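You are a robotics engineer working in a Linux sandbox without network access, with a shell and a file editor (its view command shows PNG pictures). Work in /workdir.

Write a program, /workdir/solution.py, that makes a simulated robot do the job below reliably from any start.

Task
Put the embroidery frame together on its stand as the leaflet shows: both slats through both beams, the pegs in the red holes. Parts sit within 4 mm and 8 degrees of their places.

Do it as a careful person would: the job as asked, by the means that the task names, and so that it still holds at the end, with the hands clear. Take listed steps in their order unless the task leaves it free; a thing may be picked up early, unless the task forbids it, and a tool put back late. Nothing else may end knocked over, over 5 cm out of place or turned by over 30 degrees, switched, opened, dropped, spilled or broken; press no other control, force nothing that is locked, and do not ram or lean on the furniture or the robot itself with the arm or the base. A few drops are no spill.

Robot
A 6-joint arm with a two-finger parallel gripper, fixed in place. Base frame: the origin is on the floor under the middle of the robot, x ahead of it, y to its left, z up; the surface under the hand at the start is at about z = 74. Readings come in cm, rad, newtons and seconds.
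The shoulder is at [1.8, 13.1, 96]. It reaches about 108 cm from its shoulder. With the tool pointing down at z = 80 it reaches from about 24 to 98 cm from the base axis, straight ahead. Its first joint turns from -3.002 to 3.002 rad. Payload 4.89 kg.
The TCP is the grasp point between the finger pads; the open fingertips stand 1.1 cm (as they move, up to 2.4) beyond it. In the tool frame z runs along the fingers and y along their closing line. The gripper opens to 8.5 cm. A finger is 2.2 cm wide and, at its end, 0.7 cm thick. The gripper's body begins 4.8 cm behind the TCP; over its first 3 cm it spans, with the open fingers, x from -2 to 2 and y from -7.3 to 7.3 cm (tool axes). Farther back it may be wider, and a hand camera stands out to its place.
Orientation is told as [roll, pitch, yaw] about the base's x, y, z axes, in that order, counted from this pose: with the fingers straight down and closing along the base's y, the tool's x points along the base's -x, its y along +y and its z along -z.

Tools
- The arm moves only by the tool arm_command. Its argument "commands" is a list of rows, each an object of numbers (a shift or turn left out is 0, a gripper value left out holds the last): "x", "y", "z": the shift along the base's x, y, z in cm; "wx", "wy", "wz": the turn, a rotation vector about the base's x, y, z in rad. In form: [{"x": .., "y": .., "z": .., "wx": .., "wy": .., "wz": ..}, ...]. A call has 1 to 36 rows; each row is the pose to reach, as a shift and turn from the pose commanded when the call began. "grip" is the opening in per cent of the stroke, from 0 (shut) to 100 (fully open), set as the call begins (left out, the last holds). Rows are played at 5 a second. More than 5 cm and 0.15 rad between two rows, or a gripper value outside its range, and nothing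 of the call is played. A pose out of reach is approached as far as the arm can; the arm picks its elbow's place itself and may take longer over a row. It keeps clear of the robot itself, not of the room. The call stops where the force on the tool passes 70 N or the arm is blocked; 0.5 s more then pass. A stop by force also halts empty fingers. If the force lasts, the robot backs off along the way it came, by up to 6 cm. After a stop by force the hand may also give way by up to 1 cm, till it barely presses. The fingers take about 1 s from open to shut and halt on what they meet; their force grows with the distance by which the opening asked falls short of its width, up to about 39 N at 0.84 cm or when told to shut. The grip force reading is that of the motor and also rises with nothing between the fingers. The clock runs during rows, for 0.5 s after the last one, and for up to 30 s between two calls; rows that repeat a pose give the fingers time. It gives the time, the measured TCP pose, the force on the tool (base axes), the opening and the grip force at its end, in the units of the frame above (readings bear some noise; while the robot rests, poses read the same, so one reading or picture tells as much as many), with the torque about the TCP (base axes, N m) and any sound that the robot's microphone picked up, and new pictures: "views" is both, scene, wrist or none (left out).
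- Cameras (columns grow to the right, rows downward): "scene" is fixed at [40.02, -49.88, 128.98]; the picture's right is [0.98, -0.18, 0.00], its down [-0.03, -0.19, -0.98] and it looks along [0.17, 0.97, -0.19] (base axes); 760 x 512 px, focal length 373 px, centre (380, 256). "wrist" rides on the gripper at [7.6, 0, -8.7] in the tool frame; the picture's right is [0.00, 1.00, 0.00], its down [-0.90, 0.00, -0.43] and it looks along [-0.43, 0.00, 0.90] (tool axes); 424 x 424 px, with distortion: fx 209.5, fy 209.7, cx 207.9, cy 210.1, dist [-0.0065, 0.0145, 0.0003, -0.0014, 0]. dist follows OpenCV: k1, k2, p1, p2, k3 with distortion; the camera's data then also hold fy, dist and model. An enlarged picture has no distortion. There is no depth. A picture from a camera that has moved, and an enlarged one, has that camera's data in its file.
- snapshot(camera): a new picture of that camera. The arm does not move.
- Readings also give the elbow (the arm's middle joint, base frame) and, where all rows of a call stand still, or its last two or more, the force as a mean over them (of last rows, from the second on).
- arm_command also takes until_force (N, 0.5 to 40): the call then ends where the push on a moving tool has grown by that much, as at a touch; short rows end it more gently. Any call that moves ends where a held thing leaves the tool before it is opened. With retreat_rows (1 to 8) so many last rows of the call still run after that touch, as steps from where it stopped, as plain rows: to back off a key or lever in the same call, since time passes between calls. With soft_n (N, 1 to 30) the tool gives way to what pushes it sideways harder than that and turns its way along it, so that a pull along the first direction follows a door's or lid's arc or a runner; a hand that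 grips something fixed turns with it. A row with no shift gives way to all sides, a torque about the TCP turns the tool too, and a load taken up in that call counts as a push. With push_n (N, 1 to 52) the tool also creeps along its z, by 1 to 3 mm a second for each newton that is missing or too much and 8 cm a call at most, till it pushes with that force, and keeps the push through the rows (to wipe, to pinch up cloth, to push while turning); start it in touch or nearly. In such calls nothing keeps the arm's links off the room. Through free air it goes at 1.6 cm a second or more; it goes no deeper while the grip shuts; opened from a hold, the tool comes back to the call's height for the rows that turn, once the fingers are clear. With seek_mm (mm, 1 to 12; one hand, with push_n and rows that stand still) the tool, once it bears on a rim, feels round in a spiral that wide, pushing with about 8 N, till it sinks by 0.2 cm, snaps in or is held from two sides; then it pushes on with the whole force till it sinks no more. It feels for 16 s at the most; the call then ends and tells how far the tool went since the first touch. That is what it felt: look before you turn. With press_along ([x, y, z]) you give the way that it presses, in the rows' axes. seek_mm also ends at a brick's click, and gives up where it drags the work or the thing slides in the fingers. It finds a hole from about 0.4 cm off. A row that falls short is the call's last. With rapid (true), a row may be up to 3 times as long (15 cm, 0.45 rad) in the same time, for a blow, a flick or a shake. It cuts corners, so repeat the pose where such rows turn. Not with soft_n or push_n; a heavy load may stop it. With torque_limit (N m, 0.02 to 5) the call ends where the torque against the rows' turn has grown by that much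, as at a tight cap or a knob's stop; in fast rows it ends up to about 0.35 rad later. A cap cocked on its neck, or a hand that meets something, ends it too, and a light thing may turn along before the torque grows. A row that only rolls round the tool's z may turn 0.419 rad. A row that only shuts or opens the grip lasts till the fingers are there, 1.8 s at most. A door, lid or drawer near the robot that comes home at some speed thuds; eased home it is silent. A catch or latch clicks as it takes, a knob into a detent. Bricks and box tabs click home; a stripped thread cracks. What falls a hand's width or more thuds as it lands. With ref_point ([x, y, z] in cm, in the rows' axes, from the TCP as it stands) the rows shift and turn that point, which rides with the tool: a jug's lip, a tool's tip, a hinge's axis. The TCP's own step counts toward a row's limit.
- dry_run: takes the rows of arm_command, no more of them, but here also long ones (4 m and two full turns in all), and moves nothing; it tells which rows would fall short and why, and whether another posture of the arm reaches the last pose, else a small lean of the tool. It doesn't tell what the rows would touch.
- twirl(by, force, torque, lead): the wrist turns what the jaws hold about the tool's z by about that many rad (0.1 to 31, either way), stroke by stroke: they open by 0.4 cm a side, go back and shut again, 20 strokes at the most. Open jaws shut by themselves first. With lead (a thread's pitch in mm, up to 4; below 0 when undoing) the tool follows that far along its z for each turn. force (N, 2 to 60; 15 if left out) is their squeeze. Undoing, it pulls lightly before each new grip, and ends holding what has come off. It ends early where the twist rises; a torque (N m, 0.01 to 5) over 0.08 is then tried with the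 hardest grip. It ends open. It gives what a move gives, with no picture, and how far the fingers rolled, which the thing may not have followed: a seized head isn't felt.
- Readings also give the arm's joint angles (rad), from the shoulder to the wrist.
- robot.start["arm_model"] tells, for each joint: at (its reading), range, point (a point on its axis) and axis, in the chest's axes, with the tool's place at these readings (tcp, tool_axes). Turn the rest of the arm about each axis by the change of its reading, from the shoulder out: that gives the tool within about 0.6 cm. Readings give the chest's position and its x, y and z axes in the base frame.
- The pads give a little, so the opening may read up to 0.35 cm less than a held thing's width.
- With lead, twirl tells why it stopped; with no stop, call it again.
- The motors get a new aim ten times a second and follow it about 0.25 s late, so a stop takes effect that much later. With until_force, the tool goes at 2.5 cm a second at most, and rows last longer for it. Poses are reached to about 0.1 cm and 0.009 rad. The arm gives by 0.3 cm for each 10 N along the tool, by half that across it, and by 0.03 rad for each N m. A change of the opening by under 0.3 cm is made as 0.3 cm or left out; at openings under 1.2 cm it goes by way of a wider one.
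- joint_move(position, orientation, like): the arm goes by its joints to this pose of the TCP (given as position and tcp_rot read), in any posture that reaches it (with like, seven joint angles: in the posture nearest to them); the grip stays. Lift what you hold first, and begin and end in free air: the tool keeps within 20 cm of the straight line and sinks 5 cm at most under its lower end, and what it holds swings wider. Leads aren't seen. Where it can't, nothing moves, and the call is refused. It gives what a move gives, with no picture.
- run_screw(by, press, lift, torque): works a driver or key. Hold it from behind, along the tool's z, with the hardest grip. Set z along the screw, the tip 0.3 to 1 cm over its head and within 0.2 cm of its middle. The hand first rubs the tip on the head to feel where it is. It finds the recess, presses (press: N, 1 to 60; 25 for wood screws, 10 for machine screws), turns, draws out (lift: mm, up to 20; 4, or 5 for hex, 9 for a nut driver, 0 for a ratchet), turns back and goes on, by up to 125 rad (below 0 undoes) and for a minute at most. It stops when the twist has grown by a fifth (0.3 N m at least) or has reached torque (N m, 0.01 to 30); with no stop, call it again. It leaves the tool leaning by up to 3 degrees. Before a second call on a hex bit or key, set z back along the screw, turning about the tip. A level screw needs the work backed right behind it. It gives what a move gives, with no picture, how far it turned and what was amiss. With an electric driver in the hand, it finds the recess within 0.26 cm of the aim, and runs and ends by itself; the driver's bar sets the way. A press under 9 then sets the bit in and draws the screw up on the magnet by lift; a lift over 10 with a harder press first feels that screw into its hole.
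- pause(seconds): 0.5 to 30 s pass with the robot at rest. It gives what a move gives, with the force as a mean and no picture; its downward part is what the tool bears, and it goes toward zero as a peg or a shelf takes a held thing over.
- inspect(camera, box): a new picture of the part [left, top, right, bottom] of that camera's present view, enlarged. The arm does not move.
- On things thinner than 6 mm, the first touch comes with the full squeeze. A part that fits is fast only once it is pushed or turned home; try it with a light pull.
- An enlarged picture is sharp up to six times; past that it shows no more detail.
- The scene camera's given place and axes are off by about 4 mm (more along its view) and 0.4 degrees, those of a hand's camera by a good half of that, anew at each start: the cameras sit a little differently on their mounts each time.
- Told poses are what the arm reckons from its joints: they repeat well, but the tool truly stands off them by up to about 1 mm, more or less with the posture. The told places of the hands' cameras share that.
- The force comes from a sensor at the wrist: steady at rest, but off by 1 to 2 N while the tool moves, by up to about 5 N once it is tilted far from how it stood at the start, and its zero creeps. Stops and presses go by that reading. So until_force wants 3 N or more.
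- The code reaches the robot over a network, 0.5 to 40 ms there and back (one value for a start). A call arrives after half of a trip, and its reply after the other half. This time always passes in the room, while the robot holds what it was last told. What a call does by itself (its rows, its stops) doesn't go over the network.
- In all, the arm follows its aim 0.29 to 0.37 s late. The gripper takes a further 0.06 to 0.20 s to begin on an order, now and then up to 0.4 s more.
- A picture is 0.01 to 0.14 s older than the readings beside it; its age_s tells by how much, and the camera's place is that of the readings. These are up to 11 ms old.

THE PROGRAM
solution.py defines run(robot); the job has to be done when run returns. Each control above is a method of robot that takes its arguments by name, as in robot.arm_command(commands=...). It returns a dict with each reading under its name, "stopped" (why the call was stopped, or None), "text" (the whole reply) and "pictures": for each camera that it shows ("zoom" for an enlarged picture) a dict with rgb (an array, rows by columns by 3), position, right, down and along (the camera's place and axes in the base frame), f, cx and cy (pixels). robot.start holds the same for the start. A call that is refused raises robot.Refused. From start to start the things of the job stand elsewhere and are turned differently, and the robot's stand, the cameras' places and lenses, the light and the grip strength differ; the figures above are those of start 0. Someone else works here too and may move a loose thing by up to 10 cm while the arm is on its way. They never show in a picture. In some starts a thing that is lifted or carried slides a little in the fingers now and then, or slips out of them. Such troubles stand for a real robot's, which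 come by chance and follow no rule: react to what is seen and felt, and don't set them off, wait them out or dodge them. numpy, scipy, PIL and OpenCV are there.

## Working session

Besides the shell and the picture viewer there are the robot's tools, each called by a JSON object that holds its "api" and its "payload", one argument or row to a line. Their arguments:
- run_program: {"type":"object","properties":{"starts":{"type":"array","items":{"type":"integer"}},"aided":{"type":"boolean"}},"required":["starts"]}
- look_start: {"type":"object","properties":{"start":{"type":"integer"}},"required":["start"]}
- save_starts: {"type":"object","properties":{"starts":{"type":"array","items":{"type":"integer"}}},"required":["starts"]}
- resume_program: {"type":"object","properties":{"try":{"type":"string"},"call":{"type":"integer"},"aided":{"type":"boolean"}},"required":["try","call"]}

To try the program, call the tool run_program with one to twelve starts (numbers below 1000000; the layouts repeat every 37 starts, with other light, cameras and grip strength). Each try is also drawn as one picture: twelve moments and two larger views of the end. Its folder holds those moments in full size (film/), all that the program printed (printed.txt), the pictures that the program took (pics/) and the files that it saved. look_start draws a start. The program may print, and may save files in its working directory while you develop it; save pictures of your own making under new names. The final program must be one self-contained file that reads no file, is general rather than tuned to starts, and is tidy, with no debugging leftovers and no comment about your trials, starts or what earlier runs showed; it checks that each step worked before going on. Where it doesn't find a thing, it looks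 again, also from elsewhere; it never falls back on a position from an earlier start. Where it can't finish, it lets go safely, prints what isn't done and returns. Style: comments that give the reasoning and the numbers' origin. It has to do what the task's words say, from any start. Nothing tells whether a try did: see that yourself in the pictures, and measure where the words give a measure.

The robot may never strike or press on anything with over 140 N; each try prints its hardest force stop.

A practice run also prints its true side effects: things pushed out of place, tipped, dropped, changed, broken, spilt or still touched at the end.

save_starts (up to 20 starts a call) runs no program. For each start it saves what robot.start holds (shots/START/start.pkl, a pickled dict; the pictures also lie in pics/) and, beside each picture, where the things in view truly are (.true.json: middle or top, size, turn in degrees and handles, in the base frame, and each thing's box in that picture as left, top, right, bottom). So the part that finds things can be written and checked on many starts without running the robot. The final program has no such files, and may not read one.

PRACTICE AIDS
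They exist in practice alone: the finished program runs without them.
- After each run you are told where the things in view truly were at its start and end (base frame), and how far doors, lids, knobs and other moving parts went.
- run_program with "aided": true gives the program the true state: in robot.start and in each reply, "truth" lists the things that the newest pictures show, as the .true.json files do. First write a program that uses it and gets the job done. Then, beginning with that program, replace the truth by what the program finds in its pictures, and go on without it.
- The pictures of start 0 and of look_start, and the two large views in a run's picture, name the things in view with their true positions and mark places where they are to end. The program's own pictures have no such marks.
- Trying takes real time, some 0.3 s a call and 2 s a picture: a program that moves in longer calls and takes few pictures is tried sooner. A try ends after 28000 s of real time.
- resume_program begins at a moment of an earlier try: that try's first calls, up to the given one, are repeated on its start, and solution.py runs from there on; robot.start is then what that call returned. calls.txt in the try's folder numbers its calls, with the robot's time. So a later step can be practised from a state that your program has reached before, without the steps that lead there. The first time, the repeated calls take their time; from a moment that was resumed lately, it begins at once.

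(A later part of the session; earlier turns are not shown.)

```bash
cd /workdir && ls . src my && wc -l src/* && cat src/00* src/10* src/20*
```

```text
.:
my
pics
runs
shots
solution.py
src
start0

my:
base.py
c006.npy
cal1.py
cal2.py
col.py
d.sh
dbg.py
dev.py
dims.py
e1.py
e2.py
e3.py
e4.py
e5.py
e6.py
l1.png
l2.png
lay.py
leaf.py
lg.py
meas.py
mk.sh
mont.py
ortho.py
pegs.py
prof.py
s.png
s1.png
scenes0.png
scenes12.png
scenes18.png
scenes6.png
sheet.py
src_019
t1.py
t10.py
t2.py
t3.py
t4.py
t5.py
t6.py
t7.py
t8.py
t9.py
v.py
x0.py

src:
10_geom.py
20_shapes.py
30_vision.py
35_finding.py
40_arm.py
50_bench.py
60_plans.py
70_job.py
  105 src/10_geom.py
  186 src/20_shapes.py
  259 src/30_vision.py
  244 src/35_finding.py
  143 src/40_arm.py
  216 src/50_bench.py
  166 src/60_plans.py
  391 src/70_job.py
 1710 total
import collections
import functools
import itertools

import cv2
import numpy as np
from scipy.ndimage import gaussian_filter1d
from scipy.spatial import ConvexHull
from scipy.spatial.transform import Rotation

# ----------------------------------------------------------------------------
# Geometry. Lengths are cm, angles rad, and a pose is a 4 x 4 matrix.
# ----------------------------------------------------------------------------

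EX, EY, UP = np.eye(3)


def unit(v):
    return np.asarray(v, float) / max(np.linalg.norm(v), 1e-12)


def heading(angle):
    return np.array([np.cos(angle), np.sin(angle), 0.0])


def bearing(v):
    return np.arctan2(v[1], v[0])


def rot(rotvec):
    return cv2.Rodrigues(np.asarray(rotvec, float))[0]


def rotvec(matrix):
    return Rotation.from_matrix(matrix[:3, :3]).as_rotvec()


def pose(position=(0, 0, 0), rotation=np.eye(3)):
    t = np.eye(4)
    t[:3, :3], t[:3, 3] = rotation, position
    return t


def flat_pose(position, yaw):
    return pose(position, rot(yaw * UP))


def inverse(t):
    return pose(-t[:3, 3] @ t[:3, :3], t[:3, :3].T)


def apply(t, points):
    return np.asarray(points, float) @ t[:3, :3].T + t[:3, 3]


def shifted(t, shift):
    return pose(t[:3, 3] + shift, t[:3, :3])


def nudged(t, step):
    """The pose after a shift and a turn (six numbers) in its own axes."""
    return t @ pose(step[:3], rot(step[3:]))


def swung(t, centre, turn):
    """The pose after a turn (a rotation vector) about a point."""
    return pose(centre, rot(turn)) @ shifted(t, -centre)


def reversed_ends(t):
    """The same place for a bar whose two ends are alike."""
    return t @ np.diag([-1.0, -1.0, 1.0, 1.0])


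def wrapped(angle):
    return (angle + np.pi) % (2 * np.pi) - np.pi


def turn_between(a, b):
    """The shortest rotation that takes direction a to direction b."""
    axis = np.cross(a, b)
    return rot(unit(axis) * np.arctan2(np.linalg.norm(axis), np.dot(a, b)))


def distance(a, b):
    return np.linalg.norm(a[:3, 3] - b[:3, 3])


def angle_between(a, b):
    return np.linalg.norm(rotvec(a[:3, :3].T @ b[:3, :3]))


def corners(box):
    """A box is ((x0, x1), (y0, y1), (z0, z1))."""
    return np.array(list(itertools.product(*box)), float)


def lattice(ends, spacing):
    """Points that fill a solid with eight corners, listed in the order of corners()."""
    cube = np.reshape(ends, (2, 2, 2, 3))
    shares = [np.linspace(0, 1, 1 + max(1, int(np.ceil(
        np.linalg.norm(np.diff(cube, axis=k), axis=3).max() / spacing)))) for k in range(3)]
    return np.einsum("ai,bj,ck,ijkn->abcn", *[np.c_[1 - s, s] for s in shares], cube).reshape(-1, 3)


# ----------------------------------------------------------------------------
# The kit. All sizes were measured in enlarged pictures of the hand camera.
# ----------------------------------------------------------------------------

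OTHER, GREEN, WOOD, BROWN, RED, BLUE, WHITE, HAND = range(8)

TABLE_Z = 74.0
BEAM_HALF = np.array([13.0, 1.5, 1.55])
SLAT_HALF = np.array([15.0, 1.3, 0.4])
CRADLE_Y = 8.45         # the beams lie this far to either side of the stand's middle
CRADLE_FLOOR = 4.0      # above the table; the cradles' walls are 1.2 higher
CRADLE_WALL = 1.2
BEAM_TOP = CRADLE_FLOOR + 2 * BEAM_HALF[2]
SLOT_X = 8.1            # slots from the beam's middle, at half its height
SLOT_FLOOR = CRADLE_FLOOR + BEAM_HALF[2] - SLAT_HALF[2]
RING_X = 6.2            # red holes from the slat's middle
PEG_RADIUS = 0.7
PEG_HEAD = 3.0
PEG_PIN = 1.6


class Patch:
    """A convex piece of one colour; its outline is what a picture is matched to."""

    def __init__(self, colour, points, rounding=0.0, painted=False):
        self.colour, self.points = colour, np.asarray(points, float)
        self.rounding = rounding    # radius of its edges, around the points
        self.painted = painted      # lies on the top face and shows from above only


class Shape:
    """How a kind of thing looks (patches) and what room it takes (boxes)."""

    def __init__(self, name, patches, boxes):
        self.name, self.patches, self.boxes = name, patches, np.array(boxes, float)
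        self.colour = patches[0].colour
        self.filling = np.vstack([lattice(corners(box), 0.8) for box in self.boxes])
        self.bounds = np.array([self.boxes[:, :, 0].min(0), self.boxes[:, :, 1].max(0)])


def circle(radius, count=40):
    return radius * np.array([heading(a) for a in np.arange(count) * 2 * np.pi / count])


def rounded_box(colour, box, radius):
    return Patch(colour, corners(np.array(box) + [radius, -radius]), radius)


def bar(stations):
    """Corners of cross sections (x, half width, half height) along a bar."""
    return np.vstack([corners(((x,), (-w, w), (-h, h))) for x, w, h in stations])


def turned(stations):
    """Points on circles (x, radius) about the x axis."""
    return np.vstack([np.roll(circle(r), 1, axis=1) + x * EX for x, r in stations])


def centred(half):
    return [(-h, h) for h in half]


# Long things run along their x. Sections in between keep an outline whole when
# one end of a held bar lies behind the camera.
BEAM = Shape("beam", [
    Patch(WOOD, bar([(x, *BEAM_HALF[1:]) for x in np.linspace(-13, 13, 5)])),
    Patch(BLUE, corners(((-6, 6), (-1, 1), (BEAM_HALF[2] + 0.05,))), painted=True),
], [centred(BEAM_HALF)])

SLAT = Shape("slat", [
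    Patch(WOOD, bar([(x, *SLAT_HALF[1:]) for x in np.linspace(-13.8, 13.8, 7)]
                    + [(x, 0.95, 0.22) for x in (-15, 15)])),
    *[Patch(RED, circle(0.94) + (x, 0, 0.41), painted=True) for x in (-RING_X, RING_X)],
], [centred(SLAT_HALF)])

# A bar that was dropped may come to lie on the wrong side. A slat has its rings on both faces.
TOPPLED_BEAM = Shape("toppled beam", BEAM.patches[:1], BEAM.boxes)
SLAT_ON_EDGE = Shape("slat on edge", [Patch(WOOD, SLAT.patches[0].points[:, [0, 2, 1]])], SLAT.boxes[:, [0, 2, 1]])
RIGHTED = {TOPPLED_BEAM: BEAM, SLAT_ON_EDGE: SLAT}

# A peg's origin is at its shoulder, and its pin points along x.
PEG = Shape("peg", [
    Patch(RED, turned([(-PEG_HEAD, 0.5), (0.3 - PEG_HEAD, PEG_RADIUS), (0, PEG_RADIUS)])),
    Patch(RED, turned([(0, 0.3), (PEG_PIN - 0.25, 0.3), (PEG_PIN, 0.18)])),
], [((-PEG_HEAD, 0), (-0.7, 0.7), (-0.7, 0.7)), ((0, PEG_PIN), (-0.3, 0.3), (-0.3, 0.3))])

# The things below have their origin on the table. The beams run along the stand's x.
STAND_PLATE = ((-14.83, 14.83), (-11.5, 11.5), (0, 2.0))
STAND_POSTS = [(sorted((11.15 * a, 14.17 * a)), (y - 2.55, y + 2.55), (2.0, CRADLE_FLOOR + CRADLE_WALL))
               for a in (-1, 1) for y in (-CRADLE_Y, CRADLE_Y)]
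STAND = Shape("stand", [rounded_box(BROWN, STAND_PLATE, 0.3)]
              + [rounded_box(BROWN, post, 0.05) for post in STAND_POSTS],
              [STAND_PLATE] + STAND_POSTS)

BLOCK_BOX = ((-10, 10), (-2.5, 2.5), (0, 2))
BLOCK = Shape("peg block", [rounded_box(BROWN, BLOCK_BOX, 0.02)], [BLOCK_BOX])

REST_BOXES = [((-10, 10), (-7.5, 7.5), (0, 0.9))] + [
    ((x - 0.45, x + 0.45), (-7.3, 7.3), (0.9, 1.9)) for x in (-7.9, 7.9)]
REST = Shape("slat rest", [rounded_box(BROWN, box, 0.05) for box in REST_BOXES], REST_BOXES)

# The leaflet leans back by 30 degrees from its front edge (x); y points to its back.
LEAFLET = Shape("leaflet", [
    Patch(WHITE, [(x, y, z) for x in (-20.6, 20.6) for y, z in ((0, 0), (15, 25.6))]),
], [((-20.6, 20.6), (15 * k / 10, 18), (2.56 * k, 2.56 * (k + 1))) for k in range(10)])


class Thing:
    def __init__(self, shape, place, slack=None):
        self.shape, self.pose = shape, place
        self.slack = slack              # the ways in which its pose is open to doubt
        self.share = 0.0                # how much of its outline matched when it was found
        self.sharpness = 0.0            # and with how many pixels a cm it was seen

    @property
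    def position(self):
        return self.pose[:3, 3]

    @property
    def axis(self):
        return self.pose[:3, 0]

    @property
    def kind(self):
        return RIGHTED.get(self.shape, self.shape)

    def spine(self):
        """Points along its middle line."""
        return apply(self.pose, np.outer(np.linspace(*self.shape.bounds[:, 0], 32)[1:-1], EX))

    def gap_to(self, points):
        """Each point's distance from the thing, below 0 inside it."""
        local = apply(inverse(self.pose), points)[:, None]
        out = np.maximum(self.shape.boxes[:, :, 0] - local, local - self.shape.boxes[:, :, 1])
        return (np.linalg.norm(np.maximum(out, 0), axis=2) + np.minimum(out.max(2), 0)).min(1)

    def entry(self, eye, points):
        """How far along the ray from the eye (1 at its point) the thing begins; inf if missed."""
        start = apply(inverse(self.pose), eye)
        rays = apply(inverse(self.pose), points) - start + 1e-9
        faces = (self.shape.boxes - start[:, None]) / rays[:, None, :, None]
        near, far = faces.min(3).max(2), faces.max(3).min(2)
        return np.where((near < far) & (near > 0), near, np.inf).min(1)


# ----------------------------------------------------------------------------
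# The hand, in the tool's axes: the maker's figures, and the rest from pictures.
# ----------------------------------------------------------------------------

FULL_GAP = 8.53
CAMERA = pose((7.576, 0, -8.718),
              np.array([[0, 1, 0], unit([-0.903, 0, -0.43]), unit([-0.43, 0, 0.903])]).T)


def fingertip(gap):
    """How far the tips stand beyond the TCP: the fingers swing on 5.7 cm links."""
    return np.sqrt(5.715 ** 2 - (gap / 2 - 0.5) ** 2) - 3.25


def hand_pieces(gap):
    """The eight corners of each convex piece of both fingers and the palm."""
    tip, pad = fingertip(gap), gap / 2
    sections = [corners(((-half, half), (inner, outer), (z,))) for z, half, inner, outer in (
        (tip, 1.1, pad, pad + 0.7), (tip - 1.0, 1.1, pad, pad + 1.3),
        (tip - 3.7, 1.1, pad, pad + 1.3), (tip - 4.0, 2.0, pad, pad + 1.7),
        (tip - 5.6, 2.0, 0.7 * pad, pad + 3.2), (-8.0, 2.0, 0.5, 6.2 + 0.13 * gap))]
    finger = [np.vstack(pair) for pair in zip(sections, sections[1:])]
    palm = corners(((-2.0, 2.0), (-3.0, 3.0), (-5.0, -9.5)))
    return finger + [piece * (1, -1, 1) for piece in finger] + [palm]


@functools.lru_cache(maxsize=None)
def hand_balls(gap):
    """Balls (x, y, z, radius) that stand for the hand; the fingers' ends are drawn finely."""
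    groups = [(lattice(piece, 0.45), 0.0) if piece[:, 2].min() > fingertip(gap) - 3.8
              else (lattice(piece, 1.6), 0.3) for piece in hand_pieces(gap)]
    groups += [
        (apply(CAMERA, lattice(corners(((-1.2, 1.2), (-1.2, 1.2), (-2.4, 0))), 1.2)), 0.3),
        (np.linspace((8.1, 0, -9.8), (3.5, 0, -14), 5), 1.2),                       # its strut
        (lattice(corners(((-5.4, -3), (-2.2, 2.2), (-12.3, -8.3))), 1.4), 0.3),     # plug box
        (circle(3.75, 20) - 8.5 * UP, 0.3),
        (np.outer([-12.5, -15, -18, -21], UP), 4.6),
    ]
    return np.vstack([np.c_[points, np.full(len(points), radius)] for points, radius in groups])

cat: 'src/00*': No such file or directory
```

```bash
cd /workdir && cat src/30* src/35*
```

```text
# ----------------------------------------------------------------------------
# Seeing
# ----------------------------------------------------------------------------

def log_chroma(rgb):
    logs = np.log(cv2.GaussianBlur(rgb.astype(np.float32), (0, 0), 0.8) + 6)
    return logs[..., [0, 2]] - logs[..., [1]]


def classify(rgb, balance):
    """Each pixel's material, by its hue around grey, which shade hardly changes."""
    grey, table = balance
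    chroma = log_chroma(rgb) - grey
    hue = np.degrees(np.arctan2(chroma[..., 1], chroma[..., 0]))
    strength = np.linalg.norm(chroma, axis=2)
    light = cv2.GaussianBlur(rgb[..., 1], (0, 0), 0.8) / table
    labels = np.full(hue.shape, OTHER, np.uint8)
    labels[(strength < 0.13) & (light > 1.25)] = WHITE
    labels[(hue < -112) & (strength > 0.09)] = GREEN
    labels[(hue > -92) & (hue < -54) & (strength > 0.17)] = WOOD
    labels[(hue >= -54) & (hue < -18) & (strength > 0.1)] = BROWN
    labels[(hue >= -54) & (hue < -40) & (strength > 0.17) & (light > 1.15)] = WOOD
    labels[(hue > -22) & (hue < 16) & (strength > 0.5)] = RED
    labels[(hue > -34) & (hue < 0) & (strength > 0.7)] = RED    # lit by the wood beside it
    labels[(hue > 105) & (hue < 165) & (strength > 0.22)] = BLUE
    return labels


class Lens:
    """A camera's true seat and white balance, shared by all its pictures."""

    def __init__(self, seat):
        self.seat = seat
        self.balance, self.evidence = (np.zeros(2), 100.0), 0

    def weigh(self, rgb):
        """Take grey and the brightness from the green table top, till enough of it was seen."""
        chroma = log_chroma(rgb)
        green = (chroma[..., 0] < -0.1) & (chroma[..., 1] < -0.02) & (rgb[..., 1] > 35)
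        if green.mean() > self.evidence and self.evidence < 0.25:
            # In any light, grey lies this far from the table's green.
            self.balance = np.median(chroma[green], axis=0) + (0.23, 0.14), np.median(rgb[green][:, 1])
            self.evidence = green.mean()


class View:
    """A picture without distortion, and the pose of what carried the camera."""

    def __init__(self, picture, lens, carrier, gap, things):
        self.lens, self.carrier = lens, carrier
        self.things = things        # whatever may hide something in it
        self.rgb = np.asarray(picture["rgb"], np.float32)
        self.f, self.centre = picture["f"], np.array([picture["cx"], picture["cy"]])
        self.size = np.array(self.rgb.shape[1::-1])
        self.labels = classify(self.rgb, lens.balance)
        for piece in hand_pieces(gap):
            uv = self.pixels(apply(inverse(lens.seat), piece))
            outline = cv2.convexHull(np.clip(uv, -2e4, 2e4).astype(np.int32))
            cv2.fillConvexPoly(self.labels, outline, HAND)
            cv2.polylines(self.labels, [outline], True, HAND, int(0.02 * self.f))

    @property
    def camera(self):
        return self.carrier @ self.lens.seat

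    @property
    def eye(self):
        return self.camera[:3, 3]

    def pixels(self, local):
        return self.centre + self.f * local[..., :2] / np.maximum(local[..., 2:], 0.5)

    def project(self, points):
        return self.pixels(apply(inverse(self.camera), points))

    def rays(self, uv):
        uv = np.atleast_2d(uv)
        return np.c_[(uv - self.centre) / self.f, np.ones(len(uv))] @ self.camera[:3, :3].T

    def on_plane(self, uv, z):
        """Where the rays of these pixels meet the level z."""
        eye, rays = self.eye, self.rays(uv)
        return eye + rays * ((z - eye[2]) / np.minimum(rays[:, 2], -1e-3))[:, None]

    def label_at(self, uv):
        """What lies outside the picture counts as hidden by the hand."""
        ij = np.rint(uv).astype(int)
        inside = ((ij >= 0) & (ij < self.size)).all(-1)
        ij = np.clip(ij, 0, self.size - 1)
        return np.where(inside, self.labels[ij[..., 1], ij[..., 0]], HAND)


def within(outline, uv, margin=0.0):
    """Which pixels lie inside a convex outline, or less than margin outside it."""
    sides = np.roll(outline, -1, axis=0) - outline
    normals = sides[:, ::-1] * (1, -1) / (np.linalg.norm(sides, axis=1)[:, None] + 1e-9)
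    return (uv @ normals.T - (outline * normals).sum(1)).max(1) < margin


def outlines(view, thing):
    """Each patch of a thing that may show, with its outline's corners in own axes and in pixels."""
    to_camera = inverse(view.camera) @ thing.pose
    from_above = inverse(to_camera)[2, 3] > thing.shape.bounds[1, 2]
    for patch in thing.shape.patches:
        points = patch.points[apply(to_camera, patch.points)[:, 2] > 1.0]
        if len(points) > 2 and (from_above or not patch.painted):
            uv = view.pixels(apply(to_camera, points))
            order = cv2.convexHull(uv.astype(np.float32), returnPoints=False)[:, 0]
            if len(order) > 2:
                yield patch, points[order], uv[order]


def outline_samples(view, thing):
    """Points on a thing's visible outlines: (own coordinates, pixel, normal, rounding, colour)."""
    to_camera = inverse(view.camera) @ thing.pose
    others = [other for other in view.things if other is not thing]
    patches = list(outlines(view, thing))
    # No edge shows against the same colour: other patches of the thing, or a slat's rings.
    alike = patches + [outline for other in others if thing.shape is PEG and other.shape is SLAT
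                       for outline in outlines(view, other)]
    samples = []
    for patch, points, uv in patches:
        sides = np.roll(uv, -1, axis=0) - uv
        lengths = np.linalg.norm(sides, axis=1) + 1e-9
        ends = np.cumsum(lengths)
        along = np.arange(0.5, ends[-1], np.clip(ends[-1] / 60, 2.0, 6.0))
        side = np.searchsorted(ends, along)
        share = (1 - (ends[side] - along) / lengths[side])[:, None]
        # Even steps in the picture are even steps of 1 / depth.
        nearness = 1 / apply(to_camera, points)[:, 2:]
        a, b = (1 - share) * nearness[side], share * np.roll(nearness, -1, axis=0)[side]
        own = (a * points[side] + b * np.roll(points, -1, axis=0)[side]) / (a + b)
        normal = (sides[:, ::-1] * (1, -1) / lengths[:, None])[side]
        rounding = patch.rounding * view.f * (a + b)[:, 0]
        at = uv[side] + share * sides[side] + normal * rounding[:, None]
        keep = np.all([view.label_at(at + k * normal) != HAND for k in (-4, 4)], axis=0)
        for other, _, other_uv in alike:
            if other is not patch and other.colour == patch.colour:
                margin = 3 if other.painted else other.rounding * view.f * nearness.mean()
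                keep &= ~within(other_uv, at + 2 * normal, margin)
        inside, outside = (view.eye + view.rays(at + k * normal) / (a + b) for k in (-3, 3))
        for other in others:
            entry = other.entry(view.eye, outside)
            keep &= np.minimum(entry, other.entry(view.eye, inside)) > 0.99
            keep &= np.isinf(entry) | (other.shape.colour != patch.colour)
        # Seen at a glancing angle, the flat end of a peg's head mirrors what is behind it.
        if thing.shape is PEG and 0 < -unit(inverse(to_camera)[:3, 3] + PEG_HEAD * EX)[0] < 0.5:
            keep &= own[:, 0] > 0.1 - PEG_HEAD
        samples.append((own[keep], at[keep], normal[keep], rounding[keep], np.full(keep.sum(), patch.colour)))
    return [np.concatenate(column) for column in zip(*samples)]


def find_edges(view, at, normal, colour, reach):
    """For each outline sample, how many pixels out its colour truly ends; NaN if nowhere near."""
    half = int(np.ceil(reach)) + 6
    steps = np.arange(-half, half + 1)
    labels = view.label_at(at[:, None] + steps[:, None] * normal[:, None])
    # At a glancing angle the brown varnish mirrors the table and turns the hue of wood.
    alike = (labels == colour[:, None]) | ((labels == WOOD) & (colour[:, None] == BROWN))
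    own, foreign = np.cumsum(alike, axis=1), np.cumsum(~alike & (labels != HAND), axis=1)
    # Three pixels of the colour on the inner side, three of another on the outer.
    k = np.arange(4, len(steps) - 4)
    quality = own[:, k] - own[:, k - 3] + foreign[:, k + 3] - foreign[:, k]
    best = np.argmax(quality - 1.5 * np.abs(steps[k]) / half, axis=1)
    found = quality[np.arange(len(at)), best] >= 5
    rough = steps[k][best] + 0.5
    # The steepest change from the inner to the outer colour places the edge within a pixel.
    fine = np.arange(-5, 5.01, 0.5)
    tangent = normal[:, ::-1] * (1, -1)
    line = at[:, None] + (rough[:, None] + fine)[..., None] * normal[:, None]
    profile = sum(cv2.remap(view.rgb, (line + s * tangent[:, None]).astype(np.float32), None,
                            cv2.INTER_LINEAR, borderMode=cv2.BORDER_REPLICATE) for s in (-1, 0, 1))
    change = profile[:, -6:-2].mean(1) - profile[:, 2:6].mean(1)
    slope = gaussian_filter1d(np.einsum("nsc,nc->ns", profile, change), 1.4, axis=1, order=1)
    peak = 5 + np.argmax(slope[:, 5:-5], axis=1)
    before, top, after = (slope[np.arange(len(at)), peak + s] for s in (-1, 0, 1))
    found &= (top >= before) & (top >= after)
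    offset = rough + fine[peak] + 0.25 * (before - after) / np.minimum(before - 2 * top + after, -1e-9)
    return np.where(found & (np.abs(offset) < reach + 1), offset, np.nan)


class Edges:
    """The edges of one thing found in one view, and how they change with its pose."""

    def __init__(self, view, thing, reach):
        self.view, self.thing = view, thing
        self.own, self.kinds, self.found = np.zeros((0, 3)), np.zeros(0, int), np.zeros(0, bool)
        self.scale = view.f / np.linalg.norm(thing.position - view.eye)  # pixels a cm
        samples = outline_samples(view, thing)
        if samples and len(samples[0]):
            own, at, normal, rounding, colour = samples
            self.scale = view.f / np.median(apply(inverse(view.camera) @ thing.pose, own)[:, 2])
            offset = find_edges(view, at, normal, colour, max(reach * self.scale, 1.5))
            self.found = ok = ~np.isnan(offset)
            self.own, self.normal = own[ok], normal[ok]
            self.seen = ((at * normal).sum(1) + offset - rounding)[ok]
            # Ends are short but tell as much as sides do, so they are kept apart.
            along = view.project(apply(thing.pose, own + 0.1 * EX)) - view.project(apply(thing.pose, own))
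            is_end = np.abs((along * normal).sum(1)) > 0.6 * np.linalg.norm(along, axis=1)
            self.kinds = 2 * colour + is_end

    def matches(self):
        """For each outline sample, whether the picture has an edge right there."""
        close = self.found.copy()
        if close.any():
            close[self.found] = np.abs(self.misfit()[0]) < max(0.06 * self.scale, 1.2)
        return close

    def misfit(self):
        """Pixels off, and their change with a nudge of the thing and of the camera."""
        to_camera = inverse(self.view.camera) @ self.thing.pose
        local = apply(to_camera, self.own)
        off = (self.view.pixels(local) * self.normal).sum(1) - self.seen
        pull = np.c_[self.normal, -(self.normal * local[:, :2]).sum(1) / local[:, 2]]
        pull *= self.view.f / local[:, 2:]
        own_pull = pull @ to_camera[:3, :3]
        return off, np.c_[own_pull, np.cross(self.own, own_pull)], -np.c_[pull, np.cross(local, pull)]


def fit(things, views, slack, reaches=(0.6, 0.3, 0.15, 0.1), lens=None):
    """Move things till their outlines match the views; gives the share of outline that does.

    slack tells how far each of a thing's six freedoms is expected to be off, and the
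    reaches how far (cm) an edge is looked for in each round. With a lens, that
    camera's seat is adjusted as well.
    """
    starts = [thing.pose for thing in things] + ([CAMERA] if lens else [])
    # The hand's camera is said to be off by some 2.5 mm and 0.25 degrees.
    stiffness = 1 / np.r_[np.tile(slack, len(things)), [0.25] * 3 + [0.004] * 3 if lens else []] ** 2
    for reach in reaches:
        edges = [(k, Edges(view, thing, reach)) for k, thing in enumerate(things) for view in views]
        for _ in range(4):
            now = [thing.pose for thing in things] + ([lens.seat] if lens else [])
            moved = [inverse(a) @ b for a, b in zip(starts, now)]
            normal = np.diag(stiffness)
            right = -stiffness * np.concatenate([np.r_[m[:3, 3], rotvec(m)] for m in moved])
            for k, found in edges:
                if len(found.own):
                    off, by_thing, by_camera = found.misfit()
                    rows = np.zeros((len(off), len(stiffness)))
                    rows[:, 6 * k:6 * k + 6] = by_thing
                    if lens:
                        rows[:, -6:] = by_camera
                    # Neighbouring samples err alike, so each counts as good to a pixel only.
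                    weights = 1 / (1 + (off / max(0.25 * reach * found.scale, 0.5)) ** 2)
                    normal += rows.T @ (rows * weights[:, None])
                    right -= rows.T @ (weights * off)
            step = np.linalg.solve(normal, right).reshape(-1, 6)
            for thing, change in zip(things, step):
                thing.pose = nudged(thing.pose, change)
            if lens:
                lens.seat = nudged(lens.seat, step[-1])
    kinds = np.concatenate([found.kinds for _, found in edges])
    matches = np.concatenate([found.matches() for _, found in edges])
    groups = [matches[kinds == kind] for kind in set(kinds)]
    weights = [min(len(group), 8) for group in groups]
    return sum(w * group.mean() for w, group in zip(weights, groups)) / max(sum(weights), 12)


# ----------------------------------------------------------------------------
# Finding things
# ----------------------------------------------------------------------------

# How far a pose may be off (shifts, then turns, in the thing's own axes).
RESTING = (1.0, 1.0, 1e-3, 1e-4, 1e-4, 0.2)     # it lies level on something known
STANDING = (1e-3, 1.0, 1.0, 1e-4, 1e-4, 1e-4)   # a peg on one of its ends
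ANYHOW = (1.0, 1.0, 1.0, 0.05, 0.1, 0.2)
ROUGHLY = (1.5, 0.8, 0.4, 0.2, 0.1)             # reaches for a first guess
LIKELY, SURE = 0.45, 0.65                       # shares of an outline that match

# The table is mapped in cells of 1 cm, all round what the arm reaches.
MAP_HALF = 140
MAP_CELLS = np.stack(np.meshgrid(*[np.arange(-MAP_HALF, MAP_HALF + 1.0)] * 2, indexing="ij"), axis=2)


def from_above(views, z):
    """The map of what shows at the level z, each cell from the nearest view that has it."""
    points = np.dstack([MAP_CELLS, np.full(MAP_CELLS.shape[:2], z)])
    labels, nearest = np.full(points.shape[:2], HAND), np.full(points.shape[:2], np.inf)
    for view in views:
        seen, away = view.label_at(view.project(points)), np.linalg.norm(points - view.eye, axis=2)
        better = (seen != HAND) & (away < nearest)
        labels[better], nearest[better] = seen[better], away[better]
    return labels


def best_rectangle(evidence, inner, outer):
    """The pose at which a rectangle is fullest of evidence and its rim emptiest; and the score.

    Evidence runs from -1 to 1, and so does the score.
    """
    best = (-np.inf, None)
    offsets = MAP_CELLS[MAP_HALF - 28:MAP_HALF + 29, MAP_HALF - 28:MAP_HALF + 29]
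    symmetric = inner[1][0] == -inner[1][1]
    for yaw in np.radians(np.arange(0, 180 if symmetric else 360, 4)):
        own = offsets @ rot(yaw * UP)[:2, :2]
        inside, around = (np.all((own > np.array(box)[:, 0]) & (own < np.array(box)[:, 1]), axis=2)
                          for box in (inner, outer))
        rim = around & ~inside
        score = cv2.filter2D(evidence.astype(np.float32), -1, (inside / inside.sum() - rim / rim.sum()) / 2)
        cell = np.unravel_index(score.argmax(), score.shape)
        if score[cell] > best[0]:
            best = (score[cell], flat_pose((*MAP_CELLS[cell], TABLE_Z), yaw))
    return best


def find_fixtures(views):
    """The leaflet, stand, slat rest and peg block, as far as the views show them."""
    found = []
    for shape, colour, level in ((LEAFLET, WHITE, 0), (STAND, BROWN, 2), (REST, BROWN, 1), (BLOCK, BROWN, 2)):
        labels = from_above(views, TABLE_Z + level)
        evidence = (labels == colour) * 1.0 - (labels == GREEN)
        if shape is LEAFLET:    # only its lower edge is at the table's level
            inner, outer = ((-20.6, 20.6), (0, 3)), ((-33, 33), (-2, 3))
        else:
            inner = shape.bounds.T[:2]
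            outer = inner + (-2, 2)
            evidence += 0.5 * (labels == WOOD) * (shape is not BLOCK)     # parts may lie on it
        cells = np.c_[MAP_CELLS[evidence > 0], np.full((evidence > 0).sum(), TABLE_Z + level)]
        explained = [np.isfinite(thing.entry(view.eye, cells)) for thing in found for view in views]
        evidence[evidence > 0] *= ~np.any(explained, axis=0)
        score, place = best_rectangle(evidence, inner, outer)
        if score > 0.5:
            found.append(Thing(shape, place))
            fit(found[-1:], views, RESTING, ROUGHLY)
    return found


def blobs(view, colour, known):
    """The patches of a colour, but for those on known things (the leaflet has red and blue too)."""
    count, index, stats, _ = cv2.connectedComponentsWithStats((view.labels == colour).astype(np.uint8))
    for k in np.flatnonzero(stats[1:, cv2.CC_STAT_AREA] >= 8) + 1:
        blob = np.argwhere(index == k)[:, ::-1]
        ground = view.on_plane(blob[::1 + len(blob) // 50], TABLE_Z)
        explained = [np.isfinite(thing.entry(view.eye, ground)) for thing in known
                     if thing.shape is LEAFLET or colour == thing.shape.patches[-1].colour]
        if np.mean(np.any(explained, axis=0)) < 0.8:
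            yield blob


def footprint(view, blob, z):
    """Middle, bearing, length and width of a blob, if it lies at the level z."""
    middle, sides, angle = cv2.minAreaRect(view.on_plane(blob, z)[:, :2].astype(np.float32))
    return np.array([*middle, z]), np.radians(angle + 90 * (sides[1] > sides[0])), max(sides), min(sides)


def ends_of(blob):
    """The two ends of a long blob's middle line."""
    middle, sides, angle = cv2.minAreaRect(blob.astype(np.float32))
    half = max(sides) / 2 * heading(np.radians(angle + 90 * (sides[1] > sides[0])))[:2]
    return np.array([middle - half, middle + half])


def ground_under(points, known):
    """The height of whatever is topmost at each of these points."""
    sky = points.mean(0) + 1e4 * UP
    points = points * (1, 1, 0) + TABLE_Z * UP
    return sky[2] + (TABLE_Z - sky[2]) * np.min([np.ones(len(points))] + [t.entry(sky, points) for t in known], axis=0)


def level_pose(view, uv, floor, shape):
    """The pose of a bar whose top is centred on the line between two pixels, lying level on a floor."""
    a, b = view.on_plane(uv, TABLE_Z + floor + 2 * shape.bounds[1, 2])
    return flat_pose((a + b) / 2 - shape.bounds[1, 2] * UP, bearing(b - a))


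def leaning_poses(view, uv, shape, known, on_top=True, end=0):
    """The same for a bar that lies across other things, with its middle as low as they let it.

    The pixels may be on its middle line instead, and may show only the piece at one end (-1 or 1).
    """
    length, half_width, half_height = shape.bounds[1]
    x, slopes, places = np.linspace(-length, length, 41), np.linspace(-0.35, 0.35, 141), []
    for floor in (0, 3, 7):
        levels = np.full(2, TABLE_Z + floor + half_height)
        for _ in range(3):
            a, b = view.on_plane(uv, levels + half_height * on_top)
            along = heading(bearing(b - a))
            middle = (a + b) / 2 - end * (length - np.linalg.norm(b - a) / 2) * along
            ground = np.max([ground_under(middle + np.outer(x, along) + k * half_width * np.cross(UP, along), known)
                             for k in (-0.6, 0.6)], axis=0)
            heights = (ground - slopes[:, None] * x).max(1) + half_height
            k = np.argmin(heights + 0.01 * np.abs(slopes))
            levels = heights[k] + slopes[k] * (np.array([a, b]) - middle) @ along
        place = flat_pose((*middle[:2], heights[k]), bearing(along)) @ pose(rotation=rot(-np.arctan(slopes[k]) * EY))
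        if all(distance(place, other) > 0.5 for other in places):
            places.append(place)
    return [(place, ANYHOW) for place in places]


def beam_guesses(view, known):
    """A beam is known by its blue strip, 12 by 2 cm."""
    for blob in blobs(view, BLUE, known):
        _, _, length, width = footprint(view, blob, TABLE_Z + 3.1)
        if 9 < length < 17 and length > 3 * width:
            yield BEAM, ([(level_pose(view, ends_of(blob), floor, BEAM), RESTING) for floor in (0, CRADLE_FLOOR)]
                         + leaning_poses(view, ends_of(blob), BEAM, known))


def is_ring(view, blob):
    """A slat's red ring has wood on two opposite sides."""
    middle, _, length, _ = footprint(view, blob, TABLE_Z + 2.7)
    wood = view.label_at(view.project(middle + circle(1.7, 24))) == WOOD
    return length < 3.0 and (wood[:12] & wood[12:]).sum() >= 2


def slat_guesses(view, known):
    """A slat is known by two red rings with wood between them."""
    rings = [blob.mean(0) for blob in blobs(view, RED, known) if is_ring(view, blob)]
    for pair in itertools.combinations(rings, 2):
        a, b = view.on_plane(pair, TABLE_Z + 2.7)
        between = view.label_at(np.linspace(*pair, 30)[3:-3])
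        if 11 < np.linalg.norm(a - b) < 16.5 and (between == WOOD).mean() > 0.6:
            floors = (REST.bounds[1, 2], BEAM_TOP, 0, SLOT_FLOOR)
            yield SLAT, ([(level_pose(view, pair, floor, SLAT), RESTING) for floor in floors]
                         + leaning_poses(view, pair, SLAT, known))


def upright(position):
    """The pose of a peg that stands pin down."""
    return pose(position, np.c_[-UP, EY, EX])


def peg_guesses(view, known):
    """Any other red blob of about its size may be a peg, lying either way or standing in the block."""
    for blob in blobs(view, RED, known):
        if is_ring(view, blob):
            continue
        sight = np.linspace(*view.on_plane([blob.mean(0)] * 2, np.array([TABLE_Z, TABLE_Z + 5])), 10)
        supports = [thing.shape for thing in known
                    if thing.shape in (STAND, REST, BLOCK) and thing.gap_to(sight).min() < 0.5]
        guesses = []
        for floor in {0} | {shape.boxes[0, 2, 1] for shape in supports}:
            middle, yaw, length, _ = footprint(view, blob, TABLE_Z + floor + PEG_RADIUS)
            if 1.2 < length < 7:
                # The shoulder is 0.7 cm from the middle of the whole peg, whose thin pin may not show.
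                ahead = np.clip(PEG_HEAD - length / 2, 0.7, 1.5)
                guesses += [(flat_pose(middle + ahead * heading(way), way), RESTING) for way in (yaw, yaw + np.pi)]
                if floor and BLOCK in supports:
                    middle = footprint(view, blob, TABLE_Z + floor + PEG_HEAD / 2)[0]
                    guesses.append((upright(middle - PEG_HEAD / 2 * UP), STANDING))
        yield PEG, guesses


def lies_soundly(part, known):
    """Whether a part is borne by the table or by known things, and is not sunk into them."""
    underside = part.spine() - part.shape.bounds[1, 2] * UP
    gaps = np.min([underside[:, 2] - TABLE_Z] + [thing.gap_to(underside) for thing in known], axis=0)
    return gaps.min() < 0.6 and (gaps < -0.35).mean() < 0.3


def best_of(view, shape, guesses):
    """The guess that fits best, with its slack and its share of matching outline."""
    best = None
    for place, slack in guesses:
        part = Thing(shape, place, slack)
        part.share = fit([part], [view], slack, ROUGHLY[shape is PEG:])
        # A free pose fits a little better than a resting one even where the part does rest.
        part.share -= 0.08 * (slack is ANYHOW) + 0.2 * (shape is not PEG and not lies_soundly(part, view.things))
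        part.sharpness = view.f / np.linalg.norm(part.position - view.eye)
        if best is None or part.share > best.share:
            best = part
        if best.share > 0.9 and shape is not PEG:
            break
    return best


def find_parts(view, known):
    """The beams, slats and pegs that a view shows beside the known things."""
    found = []
    for guesser in (beam_guesses, slat_guesses, peg_guesses):
        view.things = known + found
        for shape, guesses in guesser(view, view.things):
            part = best_of(view, shape, guesses)
            if part and part.share > LIKELY:
                found.append(part)
    view.things = known + found
    return found


def find_by_wood(view, known, kinds):
    """Bars of these kinds that show neither strip nor rings, found as long patches of stray wood."""
    stray = np.isin(view.labels, (WOOD, BLUE, RED)).astype(np.uint8)
    for thing in known:
        for patch, _, uv in outlines(view, thing):
            if patch.colour != BROWN:
                corner_pixels = np.clip(uv, -2e4, 2e4).astype(np.int32)
                cv2.fillConvexPoly(stray, corner_pixels, 0)
                cv2.polylines(stray, [corner_pixels], True, 0, 5)
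    count, index, stats, _ = cv2.connectedComponentsWithStats(stray)
    view.things, found = known, []
    for k in np.flatnonzero(stats[1:, cv2.CC_STAT_AREA] >= 50) + 1:
        blob = np.argwhere(index == k)[:, ::-1]
        _, _, length, width = footprint(view, blob, TABLE_Z + 2)
        if 11 < length < 40 and length > 2.5 * width:
            ends = (0,) if length > 31 else (-1, 1)
            parts = [best_of(view, shape, [guess for end in ends for guess in
                                           leaning_poses(view, ends_of(blob), shape, known, False, end)])
                     for shape in (TOPPLED_BEAM, SLAT_ON_EDGE, SLAT) if RIGHTED.get(shape, shape) in kinds]
            found += [part for part in [max(parts, key=lambda part: part.share)] if part.share > LIKELY]
    return found
```

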